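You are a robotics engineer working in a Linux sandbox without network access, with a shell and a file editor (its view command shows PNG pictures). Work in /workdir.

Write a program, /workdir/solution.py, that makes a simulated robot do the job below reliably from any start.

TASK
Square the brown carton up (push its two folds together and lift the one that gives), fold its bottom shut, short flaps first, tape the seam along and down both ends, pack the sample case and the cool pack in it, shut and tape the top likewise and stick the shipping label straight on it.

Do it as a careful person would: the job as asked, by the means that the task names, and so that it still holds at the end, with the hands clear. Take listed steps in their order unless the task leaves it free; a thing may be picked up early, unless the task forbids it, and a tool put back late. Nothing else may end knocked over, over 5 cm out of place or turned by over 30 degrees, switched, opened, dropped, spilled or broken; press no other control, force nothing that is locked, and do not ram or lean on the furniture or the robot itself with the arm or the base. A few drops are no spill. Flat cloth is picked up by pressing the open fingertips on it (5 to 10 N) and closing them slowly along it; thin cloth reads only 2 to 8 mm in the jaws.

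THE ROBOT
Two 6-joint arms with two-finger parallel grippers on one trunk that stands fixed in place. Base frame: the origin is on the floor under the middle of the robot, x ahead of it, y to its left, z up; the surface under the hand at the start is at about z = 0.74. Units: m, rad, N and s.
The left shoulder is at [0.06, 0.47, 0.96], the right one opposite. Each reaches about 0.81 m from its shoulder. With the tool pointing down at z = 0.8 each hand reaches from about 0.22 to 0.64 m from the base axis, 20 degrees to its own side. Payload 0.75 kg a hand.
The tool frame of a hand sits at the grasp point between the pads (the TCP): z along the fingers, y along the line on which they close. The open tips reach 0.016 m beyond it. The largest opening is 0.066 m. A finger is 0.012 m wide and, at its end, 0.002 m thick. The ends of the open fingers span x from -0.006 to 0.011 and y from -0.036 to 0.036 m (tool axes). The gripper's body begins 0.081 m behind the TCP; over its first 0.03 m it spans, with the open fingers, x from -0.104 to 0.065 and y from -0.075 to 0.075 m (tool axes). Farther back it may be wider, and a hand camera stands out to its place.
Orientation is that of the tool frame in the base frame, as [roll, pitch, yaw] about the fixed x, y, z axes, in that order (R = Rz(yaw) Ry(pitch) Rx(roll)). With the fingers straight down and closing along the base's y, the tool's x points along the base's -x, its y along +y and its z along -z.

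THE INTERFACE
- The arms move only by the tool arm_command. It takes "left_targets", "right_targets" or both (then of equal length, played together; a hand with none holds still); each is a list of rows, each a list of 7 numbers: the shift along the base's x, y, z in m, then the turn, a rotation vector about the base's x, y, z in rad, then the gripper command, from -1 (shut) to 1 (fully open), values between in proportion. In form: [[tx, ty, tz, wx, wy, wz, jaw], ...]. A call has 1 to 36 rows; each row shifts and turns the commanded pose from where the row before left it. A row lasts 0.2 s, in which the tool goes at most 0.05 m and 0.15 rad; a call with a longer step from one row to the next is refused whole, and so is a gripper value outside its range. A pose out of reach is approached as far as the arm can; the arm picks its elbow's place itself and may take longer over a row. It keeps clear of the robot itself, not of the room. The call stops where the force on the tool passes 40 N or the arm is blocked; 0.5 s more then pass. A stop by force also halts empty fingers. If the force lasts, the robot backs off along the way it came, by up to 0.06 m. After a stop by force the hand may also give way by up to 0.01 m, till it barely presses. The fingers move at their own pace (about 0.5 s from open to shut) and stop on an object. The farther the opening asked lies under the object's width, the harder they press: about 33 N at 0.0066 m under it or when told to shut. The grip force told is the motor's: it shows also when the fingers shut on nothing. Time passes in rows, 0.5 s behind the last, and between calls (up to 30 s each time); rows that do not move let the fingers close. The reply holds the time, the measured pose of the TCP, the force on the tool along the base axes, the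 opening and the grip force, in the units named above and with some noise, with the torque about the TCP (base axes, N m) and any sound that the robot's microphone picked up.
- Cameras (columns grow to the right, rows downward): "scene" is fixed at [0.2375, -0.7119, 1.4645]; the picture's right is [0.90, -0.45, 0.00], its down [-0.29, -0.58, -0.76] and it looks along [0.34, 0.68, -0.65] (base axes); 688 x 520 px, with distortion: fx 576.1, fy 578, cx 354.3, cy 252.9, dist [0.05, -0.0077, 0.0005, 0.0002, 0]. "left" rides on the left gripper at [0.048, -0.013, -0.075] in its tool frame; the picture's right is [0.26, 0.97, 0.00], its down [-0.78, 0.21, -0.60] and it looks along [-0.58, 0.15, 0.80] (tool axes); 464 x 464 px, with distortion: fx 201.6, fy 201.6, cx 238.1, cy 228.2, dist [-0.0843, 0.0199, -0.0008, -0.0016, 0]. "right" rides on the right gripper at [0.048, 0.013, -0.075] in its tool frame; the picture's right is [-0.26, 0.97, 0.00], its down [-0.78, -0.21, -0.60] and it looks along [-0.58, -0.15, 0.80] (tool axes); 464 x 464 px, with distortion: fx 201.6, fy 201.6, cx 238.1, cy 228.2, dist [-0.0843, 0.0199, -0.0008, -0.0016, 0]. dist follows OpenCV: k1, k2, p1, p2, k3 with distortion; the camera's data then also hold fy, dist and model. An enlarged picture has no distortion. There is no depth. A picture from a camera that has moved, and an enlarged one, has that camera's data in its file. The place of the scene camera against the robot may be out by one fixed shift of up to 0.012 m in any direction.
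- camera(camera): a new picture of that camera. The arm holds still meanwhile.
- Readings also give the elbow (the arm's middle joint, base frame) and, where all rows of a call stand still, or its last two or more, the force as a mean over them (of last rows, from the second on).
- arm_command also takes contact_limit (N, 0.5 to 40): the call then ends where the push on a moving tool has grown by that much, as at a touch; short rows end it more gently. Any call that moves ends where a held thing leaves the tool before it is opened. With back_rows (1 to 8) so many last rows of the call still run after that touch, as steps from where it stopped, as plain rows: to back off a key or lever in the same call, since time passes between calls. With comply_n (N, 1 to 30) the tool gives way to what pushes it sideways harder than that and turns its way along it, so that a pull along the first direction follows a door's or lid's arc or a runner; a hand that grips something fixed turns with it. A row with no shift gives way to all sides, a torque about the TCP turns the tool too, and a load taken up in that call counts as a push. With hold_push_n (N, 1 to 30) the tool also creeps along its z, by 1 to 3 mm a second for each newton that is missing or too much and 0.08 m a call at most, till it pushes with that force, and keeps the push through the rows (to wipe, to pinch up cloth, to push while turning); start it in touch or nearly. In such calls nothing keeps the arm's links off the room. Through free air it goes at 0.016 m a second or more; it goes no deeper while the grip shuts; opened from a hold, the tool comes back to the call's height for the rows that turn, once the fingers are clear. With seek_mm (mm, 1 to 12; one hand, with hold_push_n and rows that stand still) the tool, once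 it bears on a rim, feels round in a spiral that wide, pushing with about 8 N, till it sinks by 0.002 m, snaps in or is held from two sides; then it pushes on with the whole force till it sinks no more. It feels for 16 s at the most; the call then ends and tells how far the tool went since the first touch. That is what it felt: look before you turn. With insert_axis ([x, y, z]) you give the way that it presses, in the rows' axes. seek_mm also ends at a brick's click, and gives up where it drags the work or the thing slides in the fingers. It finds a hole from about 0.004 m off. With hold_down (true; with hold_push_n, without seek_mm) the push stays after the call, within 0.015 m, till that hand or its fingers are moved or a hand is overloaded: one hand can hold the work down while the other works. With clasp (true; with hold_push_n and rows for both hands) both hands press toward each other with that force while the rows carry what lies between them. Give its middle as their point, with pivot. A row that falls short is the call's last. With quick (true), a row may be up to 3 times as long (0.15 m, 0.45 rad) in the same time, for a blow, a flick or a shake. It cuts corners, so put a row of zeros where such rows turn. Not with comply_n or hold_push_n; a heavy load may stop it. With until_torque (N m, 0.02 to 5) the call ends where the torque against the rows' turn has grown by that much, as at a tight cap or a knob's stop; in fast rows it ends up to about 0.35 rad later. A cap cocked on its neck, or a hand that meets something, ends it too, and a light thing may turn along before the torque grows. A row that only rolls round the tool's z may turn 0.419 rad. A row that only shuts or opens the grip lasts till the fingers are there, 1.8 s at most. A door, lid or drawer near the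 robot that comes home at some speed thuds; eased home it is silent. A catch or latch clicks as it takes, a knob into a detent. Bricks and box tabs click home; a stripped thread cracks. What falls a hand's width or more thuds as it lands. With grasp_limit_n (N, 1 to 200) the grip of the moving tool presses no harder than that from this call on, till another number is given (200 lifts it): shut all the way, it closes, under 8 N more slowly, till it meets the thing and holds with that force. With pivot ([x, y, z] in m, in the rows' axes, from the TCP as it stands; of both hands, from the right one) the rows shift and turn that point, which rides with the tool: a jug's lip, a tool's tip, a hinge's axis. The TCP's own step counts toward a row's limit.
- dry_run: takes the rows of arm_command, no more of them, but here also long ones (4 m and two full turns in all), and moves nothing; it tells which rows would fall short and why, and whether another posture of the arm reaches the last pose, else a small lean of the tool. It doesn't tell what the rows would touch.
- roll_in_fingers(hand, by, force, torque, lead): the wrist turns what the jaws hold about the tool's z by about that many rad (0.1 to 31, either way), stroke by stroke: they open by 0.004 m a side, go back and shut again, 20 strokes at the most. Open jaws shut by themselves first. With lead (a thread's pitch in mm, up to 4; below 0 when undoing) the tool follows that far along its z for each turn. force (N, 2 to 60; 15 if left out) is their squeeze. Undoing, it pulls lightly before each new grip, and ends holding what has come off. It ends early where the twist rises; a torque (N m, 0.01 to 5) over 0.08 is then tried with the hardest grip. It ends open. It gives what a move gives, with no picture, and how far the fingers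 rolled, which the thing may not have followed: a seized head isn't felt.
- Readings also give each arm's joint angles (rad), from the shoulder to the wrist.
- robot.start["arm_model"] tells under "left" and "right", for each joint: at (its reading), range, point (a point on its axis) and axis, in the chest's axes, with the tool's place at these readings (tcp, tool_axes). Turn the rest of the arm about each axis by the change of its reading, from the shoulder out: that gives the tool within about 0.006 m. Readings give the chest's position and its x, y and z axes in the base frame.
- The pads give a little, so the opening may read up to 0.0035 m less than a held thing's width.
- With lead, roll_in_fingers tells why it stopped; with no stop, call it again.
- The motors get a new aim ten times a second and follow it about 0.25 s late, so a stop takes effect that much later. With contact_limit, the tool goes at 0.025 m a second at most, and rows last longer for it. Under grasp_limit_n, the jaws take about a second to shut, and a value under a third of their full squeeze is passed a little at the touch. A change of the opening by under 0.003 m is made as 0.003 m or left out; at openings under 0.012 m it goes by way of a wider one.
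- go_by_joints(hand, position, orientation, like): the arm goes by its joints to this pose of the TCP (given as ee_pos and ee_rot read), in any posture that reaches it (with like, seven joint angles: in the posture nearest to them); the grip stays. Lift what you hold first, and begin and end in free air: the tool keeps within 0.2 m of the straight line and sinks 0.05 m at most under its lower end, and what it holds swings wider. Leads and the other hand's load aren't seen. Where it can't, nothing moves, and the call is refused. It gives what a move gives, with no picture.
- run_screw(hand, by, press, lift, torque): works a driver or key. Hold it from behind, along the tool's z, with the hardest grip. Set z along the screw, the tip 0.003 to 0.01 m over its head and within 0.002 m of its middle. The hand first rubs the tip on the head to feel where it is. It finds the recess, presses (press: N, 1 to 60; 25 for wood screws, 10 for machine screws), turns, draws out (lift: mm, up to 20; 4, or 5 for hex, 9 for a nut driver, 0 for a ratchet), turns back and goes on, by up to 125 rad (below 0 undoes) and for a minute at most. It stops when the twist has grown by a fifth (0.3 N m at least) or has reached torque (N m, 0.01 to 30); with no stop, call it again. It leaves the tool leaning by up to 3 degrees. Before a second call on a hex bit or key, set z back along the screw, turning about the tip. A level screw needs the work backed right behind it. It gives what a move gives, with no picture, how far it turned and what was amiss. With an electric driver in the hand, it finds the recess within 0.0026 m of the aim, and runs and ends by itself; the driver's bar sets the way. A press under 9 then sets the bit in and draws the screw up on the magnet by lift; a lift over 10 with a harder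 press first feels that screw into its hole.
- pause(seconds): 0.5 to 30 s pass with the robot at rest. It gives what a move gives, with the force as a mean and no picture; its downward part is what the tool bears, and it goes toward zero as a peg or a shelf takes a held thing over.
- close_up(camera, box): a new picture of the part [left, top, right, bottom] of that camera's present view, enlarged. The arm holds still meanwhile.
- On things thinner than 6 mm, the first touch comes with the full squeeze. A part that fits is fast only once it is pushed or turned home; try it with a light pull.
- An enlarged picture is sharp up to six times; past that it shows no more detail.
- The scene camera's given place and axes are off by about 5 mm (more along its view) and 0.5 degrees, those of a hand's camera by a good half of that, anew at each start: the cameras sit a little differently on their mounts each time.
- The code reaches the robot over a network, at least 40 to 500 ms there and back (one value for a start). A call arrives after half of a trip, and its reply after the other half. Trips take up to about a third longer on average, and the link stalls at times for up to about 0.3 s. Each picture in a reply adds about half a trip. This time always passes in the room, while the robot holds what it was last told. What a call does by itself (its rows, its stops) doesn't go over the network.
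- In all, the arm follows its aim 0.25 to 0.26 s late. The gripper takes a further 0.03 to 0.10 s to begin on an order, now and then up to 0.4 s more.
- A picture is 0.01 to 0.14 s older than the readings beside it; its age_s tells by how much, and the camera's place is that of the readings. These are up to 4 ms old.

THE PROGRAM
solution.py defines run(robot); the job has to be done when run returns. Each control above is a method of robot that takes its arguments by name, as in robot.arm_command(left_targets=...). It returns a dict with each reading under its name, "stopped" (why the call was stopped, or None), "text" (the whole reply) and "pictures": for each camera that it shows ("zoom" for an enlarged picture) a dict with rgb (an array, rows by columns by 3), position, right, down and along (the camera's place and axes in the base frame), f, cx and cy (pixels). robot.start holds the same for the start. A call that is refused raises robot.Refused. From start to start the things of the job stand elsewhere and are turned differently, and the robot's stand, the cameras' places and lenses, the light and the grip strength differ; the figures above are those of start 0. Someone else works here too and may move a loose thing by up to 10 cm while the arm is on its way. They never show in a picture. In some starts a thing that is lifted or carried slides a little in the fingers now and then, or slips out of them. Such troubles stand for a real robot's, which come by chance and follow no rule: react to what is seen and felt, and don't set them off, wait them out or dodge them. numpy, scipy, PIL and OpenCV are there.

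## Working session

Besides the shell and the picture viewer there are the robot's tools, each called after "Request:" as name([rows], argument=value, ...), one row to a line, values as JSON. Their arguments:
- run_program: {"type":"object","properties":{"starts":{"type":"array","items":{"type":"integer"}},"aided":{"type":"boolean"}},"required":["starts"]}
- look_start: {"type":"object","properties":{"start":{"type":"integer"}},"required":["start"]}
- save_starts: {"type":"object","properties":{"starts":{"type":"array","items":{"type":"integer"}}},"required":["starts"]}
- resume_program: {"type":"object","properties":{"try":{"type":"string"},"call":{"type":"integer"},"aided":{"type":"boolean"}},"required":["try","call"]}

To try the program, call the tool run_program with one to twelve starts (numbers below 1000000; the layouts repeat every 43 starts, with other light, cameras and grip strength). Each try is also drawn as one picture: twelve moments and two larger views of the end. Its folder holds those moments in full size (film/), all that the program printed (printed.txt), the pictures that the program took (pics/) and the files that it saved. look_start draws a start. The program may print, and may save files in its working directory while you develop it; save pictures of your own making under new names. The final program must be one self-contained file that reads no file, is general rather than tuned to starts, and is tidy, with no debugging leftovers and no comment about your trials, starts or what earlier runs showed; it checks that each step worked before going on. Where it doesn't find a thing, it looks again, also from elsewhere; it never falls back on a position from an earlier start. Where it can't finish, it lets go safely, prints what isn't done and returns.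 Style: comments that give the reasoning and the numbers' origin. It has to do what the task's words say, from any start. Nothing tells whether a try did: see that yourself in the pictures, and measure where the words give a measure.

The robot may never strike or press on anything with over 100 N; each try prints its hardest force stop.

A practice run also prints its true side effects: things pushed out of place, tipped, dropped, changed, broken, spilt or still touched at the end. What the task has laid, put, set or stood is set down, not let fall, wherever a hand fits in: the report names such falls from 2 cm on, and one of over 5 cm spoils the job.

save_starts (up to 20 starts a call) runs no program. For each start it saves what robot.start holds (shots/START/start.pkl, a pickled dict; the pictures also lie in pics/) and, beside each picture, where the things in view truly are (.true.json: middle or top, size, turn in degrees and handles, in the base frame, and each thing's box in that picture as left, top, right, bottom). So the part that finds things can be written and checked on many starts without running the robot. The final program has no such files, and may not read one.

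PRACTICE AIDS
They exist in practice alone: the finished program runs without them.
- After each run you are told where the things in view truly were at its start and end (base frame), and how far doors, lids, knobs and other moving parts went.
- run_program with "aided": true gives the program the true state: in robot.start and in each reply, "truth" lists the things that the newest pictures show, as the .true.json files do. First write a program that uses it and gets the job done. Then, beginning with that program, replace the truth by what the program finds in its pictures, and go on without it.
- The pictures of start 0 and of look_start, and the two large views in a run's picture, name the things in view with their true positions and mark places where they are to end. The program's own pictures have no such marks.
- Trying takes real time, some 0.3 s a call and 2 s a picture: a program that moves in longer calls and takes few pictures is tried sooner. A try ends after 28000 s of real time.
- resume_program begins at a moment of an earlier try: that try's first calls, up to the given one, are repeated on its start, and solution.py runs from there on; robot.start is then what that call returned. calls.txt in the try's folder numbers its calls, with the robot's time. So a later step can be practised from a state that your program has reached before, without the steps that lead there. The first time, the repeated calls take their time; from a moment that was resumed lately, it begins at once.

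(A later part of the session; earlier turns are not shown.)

View /workdir/pics/s.png

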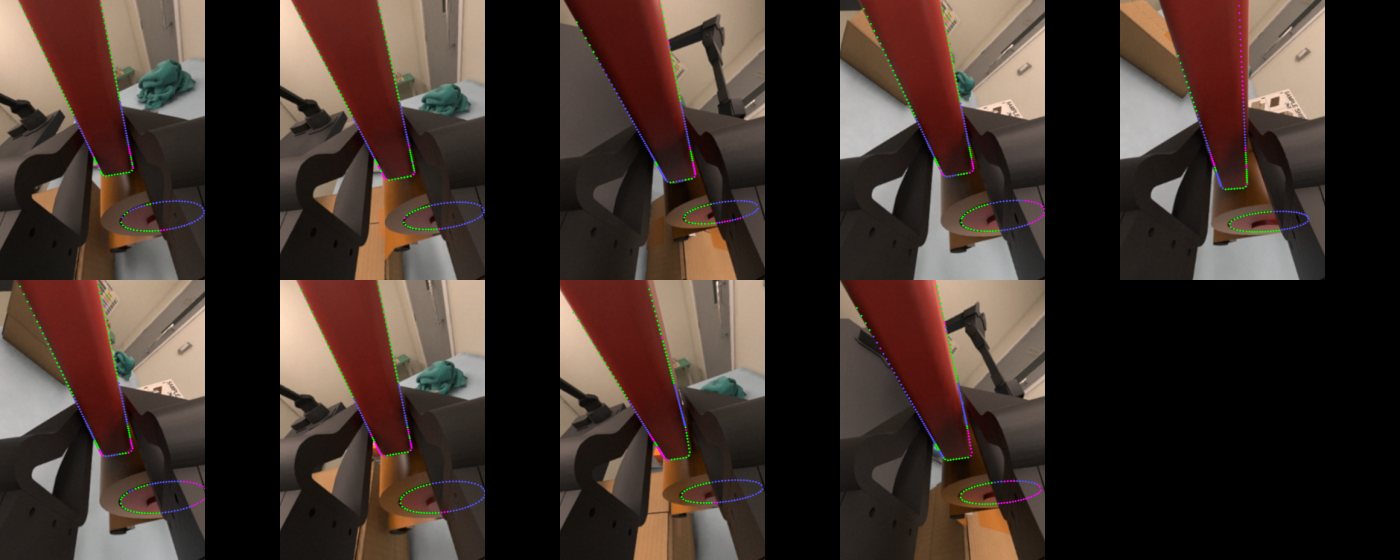

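```bash
cd /workdir; wc -l src/*.py dev/*.py
```

```text
   119 src/10_math.py
   269 src/20_motion.py
   302 src/30_vision.py
   158 src/35_things.py
   229 src/40_cell.py
   234 src/50_carton.py
   144 src/60_flaps.py
    85 src/65_packing.py
   120 src/70_tape.py
    52 src/75_label.py
    11 src/85_job.py
    52 dev/base.py
   122 dev/bot.py
    35 dev/c1.py
    19 dev/c2.py
     1 dev/cur.py
   122 dev/debug.py
    52 dev/debug_old.py
    72 dev/dry.py
    15 dev/e1.py
     9 dev/e10.py
    15 dev/e11.py
    30 dev/e12.py
    13 dev/e13.py
    16 dev/e14.py
    10 dev/e15.py
    12 dev/e16.py
    20 dev/e17.py
    28 dev/e18.py
    31 dev/e19.py
    25 dev/e2.py
    25 dev/e20.py
    20 dev/e21.py
    10 dev/e22.py
    21 dev/e23.py
     9 dev/e24.py
    29 dev/e25.py
     2 dev/e26.py
    18 dev/e27.py
     6 dev/e28.py
     4 dev/e29.py
    27 dev/e3.py
    14 dev/e30.py
     9 dev/e31.py
     6 dev/e32.py
     4 dev/e33.py
     3 dev/e34.py
    19 dev/e35.py
     9 dev/e36.py
    15 dev/e37.py
    13 dev/e38.py
     9 dev/e4.py
    41 dev/e40.py
    14 dev/e41.py
     1 dev/e42.py
    29 dev/e5.py
    29 dev/e6.py
    28 dev/e7.py
    22 dev/e8.py
     4 dev/e9.py
    21 dev/f1.py
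    32 dev/fit1.py
    14 dev/fit2.py
    36 dev/fit3.py
    22 dev/fit4.py
     9 dev/h.py
    13 dev/lay.py
    87 dev/lib.py
    20 dev/off.py
    22 dev/reach.py
    86 dev/s0.py
    65 dev/s1.py
    77 dev/s2.py
    45 dev/s3.py
    36 dev/s4.py
     7 dev/s5.py
    21 dev/t1.py
    12 dev/t10.py
    10 dev/t11.py
    40 dev/t2.py
    41 dev/t3.py
    14 dev/t4.py
    22 dev/t5.py
    23 dev/t6.py
    12 dev/t7.py
     7 dev/t8.py
    14 dev/t9.py
    20 dev/v1.py
    14 dev/v2.py
    20 dev/v3.py
    10 dev/v4.py
    19 dev/v5.py
    21 dev/v6.py
     5 dev/v7.py
    21 dev/v8.py
    22 dev/vis.py
  3822 total
```

```bash
cd /workdir; cat src/10_math.py src/20_motion.py
```

```text
import re
from functools import partial
from itertools import product

import cv2
import numpy as np
from scipy.linalg import block_diag
from scipy.spatial.distance import cdist
from scipy.spatial.transform import Rotation

rad, deg = np.radians, np.degrees
HANDS = ('left', 'right')
TABLE = 0.74


class Trouble(Exception):
    """A step cannot be done or did not work."""


# ---------------------------------------------------------------- geometry

def V(*a):
    return np.array(a, float)


X, Y, Z = np.eye(3)
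ZERO = V(0, 0, 0)


def norm(v):
    return float(np.linalg.norm(v))


def unit(v):
    return np.asarray(v, float) / np.linalg.norm(v)


def rot(v):
    return cv2.Rodrigues(np.asarray(v, float))[0]


def rotvec(R):
    return Rotation.from_matrix(R).as_rotvec()


def rx(a):
    return rot(a * X)


def ry(a):
    return rot(a * Y)


def rz(a):
    return rot(a * Z)


def wrap(a, period=2 * np.pi):
    return (a + period / 2) % period - period / 2


def frame(z, x=None, y=None):
    """Axes with the given z, and x (or y) as near to the given one as possible."""
    z = unit(z)
    if x is None:
        x = np.cross(y, z)
    x = unit(x - z * (x @ z))
    return np.column_stack([x, np.cross(z, x), z])


class Pose:
    """A place and its axes. As a hand's target it also holds the jaw command (None: as before)
    and the force with which the hand is to push."""

    def __init__(self, p, R, jaw=None, push=ZERO):
        self.p, self.R, self.jaw, self.push = np.asarray(p, float), R, jaw, push

    def __matmul__(self, o):
        if isinstance(o, Pose):
            return Pose(self.p + self.R @ o.p, self.R @ o.R, o.jaw, self.R @ o.push)
        return self.p + np.asarray(o, float) @ self.R.T

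    def inv(self):
        return Pose(-self.R.T @ self.p, self.R.T)

    def but(self, shift=ZERO, jaw=None, push=None):
        return Pose(self.p + shift, self.R, self.jaw if jaw is None else jaw, self.push if push is None else push)

    def toward(self, o, f):
        return Pose(self.p + f * (o.p - self.p), rot(f * rotvec(o.R @ self.R.T)) @ self.R, o.jaw,
                    self.push + f * (o.push - self.push))

    @property
    def yaw(self):
        return float(np.arctan2(self.R[1, 0], self.R[0, 0]))


def placed(x, y, z, yaw):
    return Pose(V(x, y, z), rz(yaw))


def nudged(d):
    """A small shift and turn, given as six numbers."""
    return Pose(d[:3], rot(d[3:]))


def lean(tilt, azimuth, camera=1):
    """Tool axes tilted from straight down toward an azimuth (degrees), the camera on the upper (1) or lower side."""
    return rz(rad(azimuth)) @ ry(np.pi - rad(tilt)) @ rz(np.pi * (camera > 0))


def dense(way, parts=3):
    return [a.toward(b, k / parts) for a, b in zip(way, way[1:]) for k in range(parts)] + [way[-1]]


def jaw_for(width):
    return 2 * width / 0.066 - 1


# ---------------------------------------------------------------- the arms

# Link lengths as robot.start['arm_model'] gives them; with all joints at zero the arm points straight up.
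UPPER, ELBOW_OFFSET, FOREARM, HAND = 0.3, 0.0595, 0.3, 0.1998
# The elbow is kept from stretching, as the joints' friction then reads as a force that stops the arm.
Q_LOW = V(-3.05, -1.81, 0.8, -3.05, -1.83, -3.05)
Q_HIGH = V(3.05, 1.22, 3.10, 3.05, 2.19, 3.05)
# How far each joint trails its aim, measured as command less reading: by friction (rad), by the arm's own
# weight (rad per m of lever) and under a load (rad per N m). The shoulder's friction grows with what it bears.
FRICTION = V(0.002, 0.001, 0.0085, 0.0045, 0.0045, 0.0035)
LOAD_FRICTION = V(0, 0.72, 0, 0, 0, 0)
SAG = V(0, 0.036, 0.029, 0.08, 0.06, 0)
GIVE = V(0.015, 0.0042, 0.0042, 0.025, 0.008, 0.08)
TIP = 0.016
SHUT, OPEN = -1.0, 1.0


def tip_at(p, R, jaw=SHUT, push=ZERO):
    """The tool pose that has the fingertips at p."""
    return Pose(p - TIP * R[:, 2], R, jaw, push)


def touching(p, normal, R, jaw=SHUT, push=ZERO):
    """The same, with the nearer corner of the tips on a surface through p. They reach 9 mm toward the camera."""
    corner = min((x * R[:, 0] for x in (-0.0012, 0.0088)), key=lambda c: c @ normal)
    return tip_at(p - normal * (corner @ normal), R, jaw, push)


def flipped(q):
    """The other posture of the wrist that gives the same pose."""
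    return wrap(q * V(1, 1, 1, 1, -1, 1) + V(0, 0, 0, np.pi, 0, np.pi))


class Arm:
    """Kinematics of one arm, and what it was last told."""

    def __init__(self, name):
        self.name = name
        self.side = 1 if name == 'left' else -1
        self.shoulder = V(0.06, 0.47 * self.side, 0.96)
        self.sign = V(-self.side, 1, 1, -self.side, 1, -self.side)
        self.goal = self.command = self.q = None
        self.drag = np.zeros(6)        # the way each joint last turned, -1 to 1
        self.load = (0.0, ZERO)        # weight held, and where in tool axes
        self.held = None               # the thing held, and the tool's pose in its axes
        self.point = TIP * Z           # what the hand pushes with, in tool axes
        self.fault = np.zeros(15)      # what the readings miss: joint offsets, a shift of the arm, a nudge of the tool

    def tool(self, q, fault=None):
        """Where the tool truly is at these joint readings."""
        fault = self.fault if fault is None else fault
        return (self.chain(q + fault[:6])[0] @ nudged(fault[9:])).but(shift=fault[6:9])

    def chain(self, q):
        """The tool's pose as it is read, with a point and the axis of each joint."""
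        a = q * self.sign
        R0 = rz(a[0])
        R2 = R0 @ ry(a[1] + a[2])
        R3 = R2 @ rz(a[3])
        R = R3 @ ry(a[4]) @ rz(a[5])
        elbow = self.shoulder + R0 @ ry(a[1]) @ V(ELBOW_OFFSET, 0, UPPER)
        wrist = elbow + FOREARM * R2[:, 2]
        points = V(self.shoulder, self.shoulder, elbow, wrist, wrist, wrist)
        axes = V(Z, R0[:, 1], R0[:, 1], R2[:, 2], R3[:, 1], R[:, 2]) * self.sign[:, None]
        return Pose(wrist + HAND * R[:, 2], R), points, axes

    def solve(self, pose, near=None):
        """Joint readings for a true pose: those nearest to near, else with the wrist bent forward."""
        pose, offsets = pose.but(shift=-self.fault[6:9]) @ nudged(self.fault[9:]).inv(), self.fault[:6]
        return self.unchain(pose, None if near is None else near + offsets) - offsets

    def unchain(self, pose, near):
        d = pose.p - HAND * pose.R[:, 2] - self.shoulder
        upper, offset = np.hypot(UPPER, ELBOW_OFFSET), np.arctan2(ELBOW_OFFSET, UPPER)
        bend = np.arccos(np.clip((d @ d - upper ** 2 - FOREARM ** 2) / (2 * upper * FOREARM), -1, 1))
        lean = np.arctan2(np.hypot(d[0], d[1]), d[2]) - np.arctan2(FOREARM * np.sin(bend), upper + FOREARM * np.cos(bend))
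        waist = np.arctan2(d[1], d[0])
        M = (rz(waist) @ ry(lean + bend)).T @ pose.R
        q = self.sign * V(waist, lean - offset, bend + offset, np.arctan2(M[1, 2], M[0, 2]),
                          np.arccos(np.clip(M[2, 2], -1, 1)), np.arctan2(M[2, 1], -M[2, 0]))
        if near is None:
            return q
        both = [near + wrap(c - near) for c in (q, flipped(q))]
        return min(both, key=lambda c: norm(c - near))

    def follow(self, poses, q=None):
        """Joint angles along a path, and the least margin (rad) to a joint's end and to the straight wrist,
        where the forearm would have to spin."""
        qs = []
        for pose in poses:
            q = self.solve(pose, q)
            qs.append(q)
        qs = np.array(qs)
        return qs, min((qs - Q_LOW).min(), (Q_HIGH - qs).min(), np.abs(qs[:, 4]).min() - 0.15)

    def bend(self, q, push):
        """How far the soft joints give way under the arm's weight, its load and a push."""
        pose, points, axes = self.chain(q)

        def torque(at, force):
            return (np.cross(at - points, force) * axes).sum(1)

        weight, where = self.load
        return (SAG * torque(points[4] + 0.08 * pose.R[:, 2], Z)
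                + GIVE * (torque(pose @ self.point, push) + torque(pose @ where, weight * Z)))

    def stiffness(self):
        """Force per shift at the point that the hand pushes with."""
        _, points, axes = self.chain(self.q)
        J = np.cross(axes, self.goal @ self.point - points).T
        return np.linalg.inv(J * GIVE @ J.T)

    def aim(self, q, drag, push):
        """The pose to command so that the joints come to rest at q while the hand pushes as asked."""
        bend = self.bend(q, push)
        return self.chain(q + bend + (FRICTION + LOAD_FRICTION * np.abs(bend)) * drag)[0]


class Rig:
    """Moves the hands through true, absolute poses."""

    def __init__(self, robot):
        self.robot, self.reply, self.halted = robot, robot.start, False
        self.arm = {h: Arm(h) for h in HANDS}
        for h, arm in self.arm.items():
            arm.q = self.joints(h)
            arm.command = arm.goal = self.raw(h).but(jaw=OPEN)

    def call(self, name, **args):
        reply = getattr(self.robot, name)(**args)
        if 'left_ee_pos' in reply:
            self.reply = reply
        return reply

    def raw(self, h):
        return Pose(self.reply[h + '_ee_pos'], Rotation.from_euler('xyz', self.reply[h + '_ee_rot']).as_matrix())

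    def read(self, h):
        return self.arm[h].tool(self.joints(h))

    def joints(self, h):
        return np.delete(self.reply[h + '_joint angles'], 2)

    def force(self, h):
        return V(*self.reply[h + '_contact_force'])

    def width(self, h):
        return self.reply[h + '_grip_width']

    def heard(self, sound):
        return bool(re.search('heard:.*' + sound, self.reply['text']))

    def goal(self, h):
        return self.arm[h].goal

    def move(self, ways, step=0.03, turn=0.11, **options):
        """Each hand goes through its list of poses, the hands in step with each other. Tells if it ran through."""
        ways = {h: [w] if isinstance(w, Pose) else list(w) for h, w in ways.items()}
        paths = {h: [self.goal(h)] for h in ways}
        for i in range(max(map(len, ways.values()))):
            legs = {}
            for h, way in ways.items():
                a, b = paths[h][-1], way[min(i, len(way) - 1)]
                legs[h] = a, b if b.jaw is not None else b.but(jaw=a.jaw)
            rows = max(max(norm(b.p - a.p) / step, norm(rotvec(b.R @ a.R.T)) / turn, norm(b.push - a.push) / 3)
                       for a, b in legs.values())
            rows = max(1, int(np.ceil(rows - 1e-6)))
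            for h, (a, b) in legs.items():
                paths[h] += [a.toward(b, k / rows) for k in range(1, rows + 1)]
        plans = {h: self.plan(self.arm[h], path[1:]) for h, path in paths.items()}
        count = len(next(iter(paths.values()))) - 1
        for first in range(1, count + 1, 36):
            reply = self.call('arm_command', **options,
                              **{h + '_targets': [s[0] for s in plan[first:first + 36]] for h, plan in plans.items()})
            why = reply['stopped'] or ' '.join(l for l in reply['text'].split('\n') if 'out of reach' in l)
            row = re.search(r'row (\d+)', why)
            last = min(count, first + (int(row[1]) - 1 if row else 35))
            self.halted = why
            for h, plan in plans.items():
                arm = self.arm[h]
                _, arm.command, arm.goal, arm.q, arm.drag = plan[last]
            if 'force' in why:
                # Both commands have been reset to where the hands were, and the arms have sagged from there.
                for arm in self.arm.values():
                    arm.drag = -np.sign(arm.bend(arm.q, ZERO))
                self.trim(*HANDS)
            elif why:
                self.trim(*plans)
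            if why:
                return False
        return True

    @staticmethod
    def plan(arm, path):
        q, drag, command = arm.q, arm.drag, arm.command
        plan = [(None, command, arm.goal, q, drag)]
        for pose in path:
            before, q = q, arm.solve(pose, q)
            drag = np.clip(drag + (q - before) / 0.004, -1, 1)
            aim = arm.aim(q, drag, pose.push)
            shift, turn = aim.p - command.p, rotvec(aim.R @ command.R.T)
            shift *= min(1, 0.0499 / (norm(shift) + 1e-9))
            turn *= min(1, 0.1499 / (norm(turn) + 1e-9))
            command = Pose(command.p + shift, rot(turn) @ command.R)
            plan.append(([*map(float, shift), *map(float, turn), float(pose.jaw)], command, pose, q, drag))
        return plan

    def trim(self, *hands):
        """Take the hand as being just where it was meant to be. Rows are relative, so the moves that follow
        make up for whatever it was off by."""
        for h in hands:
            arm = self.arm[h]
            arm.goal = self.read(h).but(jaw=arm.goal.jaw, push=ZERO)
            arm.q = arm.solve(arm.goal, self.joints(h))
            arm.command = arm.aim(arm.q, arm.drag, ZERO)

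    def settle(self, targets, within=0.0015, **options):
        """Move through free air, and correct what the readings show to be left over."""
        self.move(targets, **options)
        ends = {h: w if isinstance(w, Pose) else w[-1] for h, w in targets.items()}
        for _ in range(2):
            off = {h: end for h, end in ends.items() if norm(self.read(h).p - end.p) > within}
            if not off or self.halted:
                break
            self.trim(*off)
            self.move(off)

    def bear(self, ways, most, jam=0.022):
        """Follow paths against a load that is not well known: after each leg the hands push harder or less hard,
        by what they lag, up to most newtons on top of what was planned. Ends where a hand lags as if jammed."""
        extra = {h: ZERO for h in ways}
        for legs in zip(*ways.values()):
            if not self.move({h: leg.but(push=leg.push + extra[h]) for h, leg in zip(ways, legs)}, step=0.008):
                return False
            for h, leg in zip(ways, legs):
                arm = self.arm[h]
                lag = leg @ arm.point - self.read(h) @ arm.point
                if norm(lag) > jam:
                    return False
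                extra[h] = extra[h] + 0.6 * arm.stiffness() @ lag
                extra[h] *= min(1, most / (norm(extra[h]) + 1e-9))
        return True

    def swing(self, h, qs, jaw):
        """Go through free air by a close series of joint angles. Rows cannot take the wrist through its straight
        position, so the robot's own joint move is used for that stretch."""
        arm, way = self.arm[h], []
        for q in qs:
            if abs(q[4]) < 0.2 and q is not qs[-1]:
                continue
            if q[4] * (way[-1] if way else arm.q)[4] > 0:
                way.append(q)
                continue
            if way and not self.move({h: [arm.tool(w).but(jaw=jaw) for w in way]}, step=0.048, turn=0.145):
                return False
            raw, way = arm.chain(q)[0], []
            self.call('go_by_joints', hand=h, position=raw.p.tolist(), like=np.insert(q, 2, 0).tolist(),
                      orientation=Rotation.from_matrix(raw.R).as_euler('xyz').tolist())
            arm.q, arm.command, arm.goal, arm.drag = q, raw, arm.tool(q).but(jaw=arm.goal.jaw), np.zeros(6)
        return self.move({h: [arm.tool(w).but(jaw=jaw) for w in way or [arm.q]]}, step=0.048, turn=0.145)

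    def grip(self, h, jaw, **options):
        """A row that only moves the fingers lasts until they are there."""
        self.move({h: self.goal(h).but(jaw=jaw)}, **options)

    def pause(self, seconds):
        self.call('pause', seconds=seconds)
```

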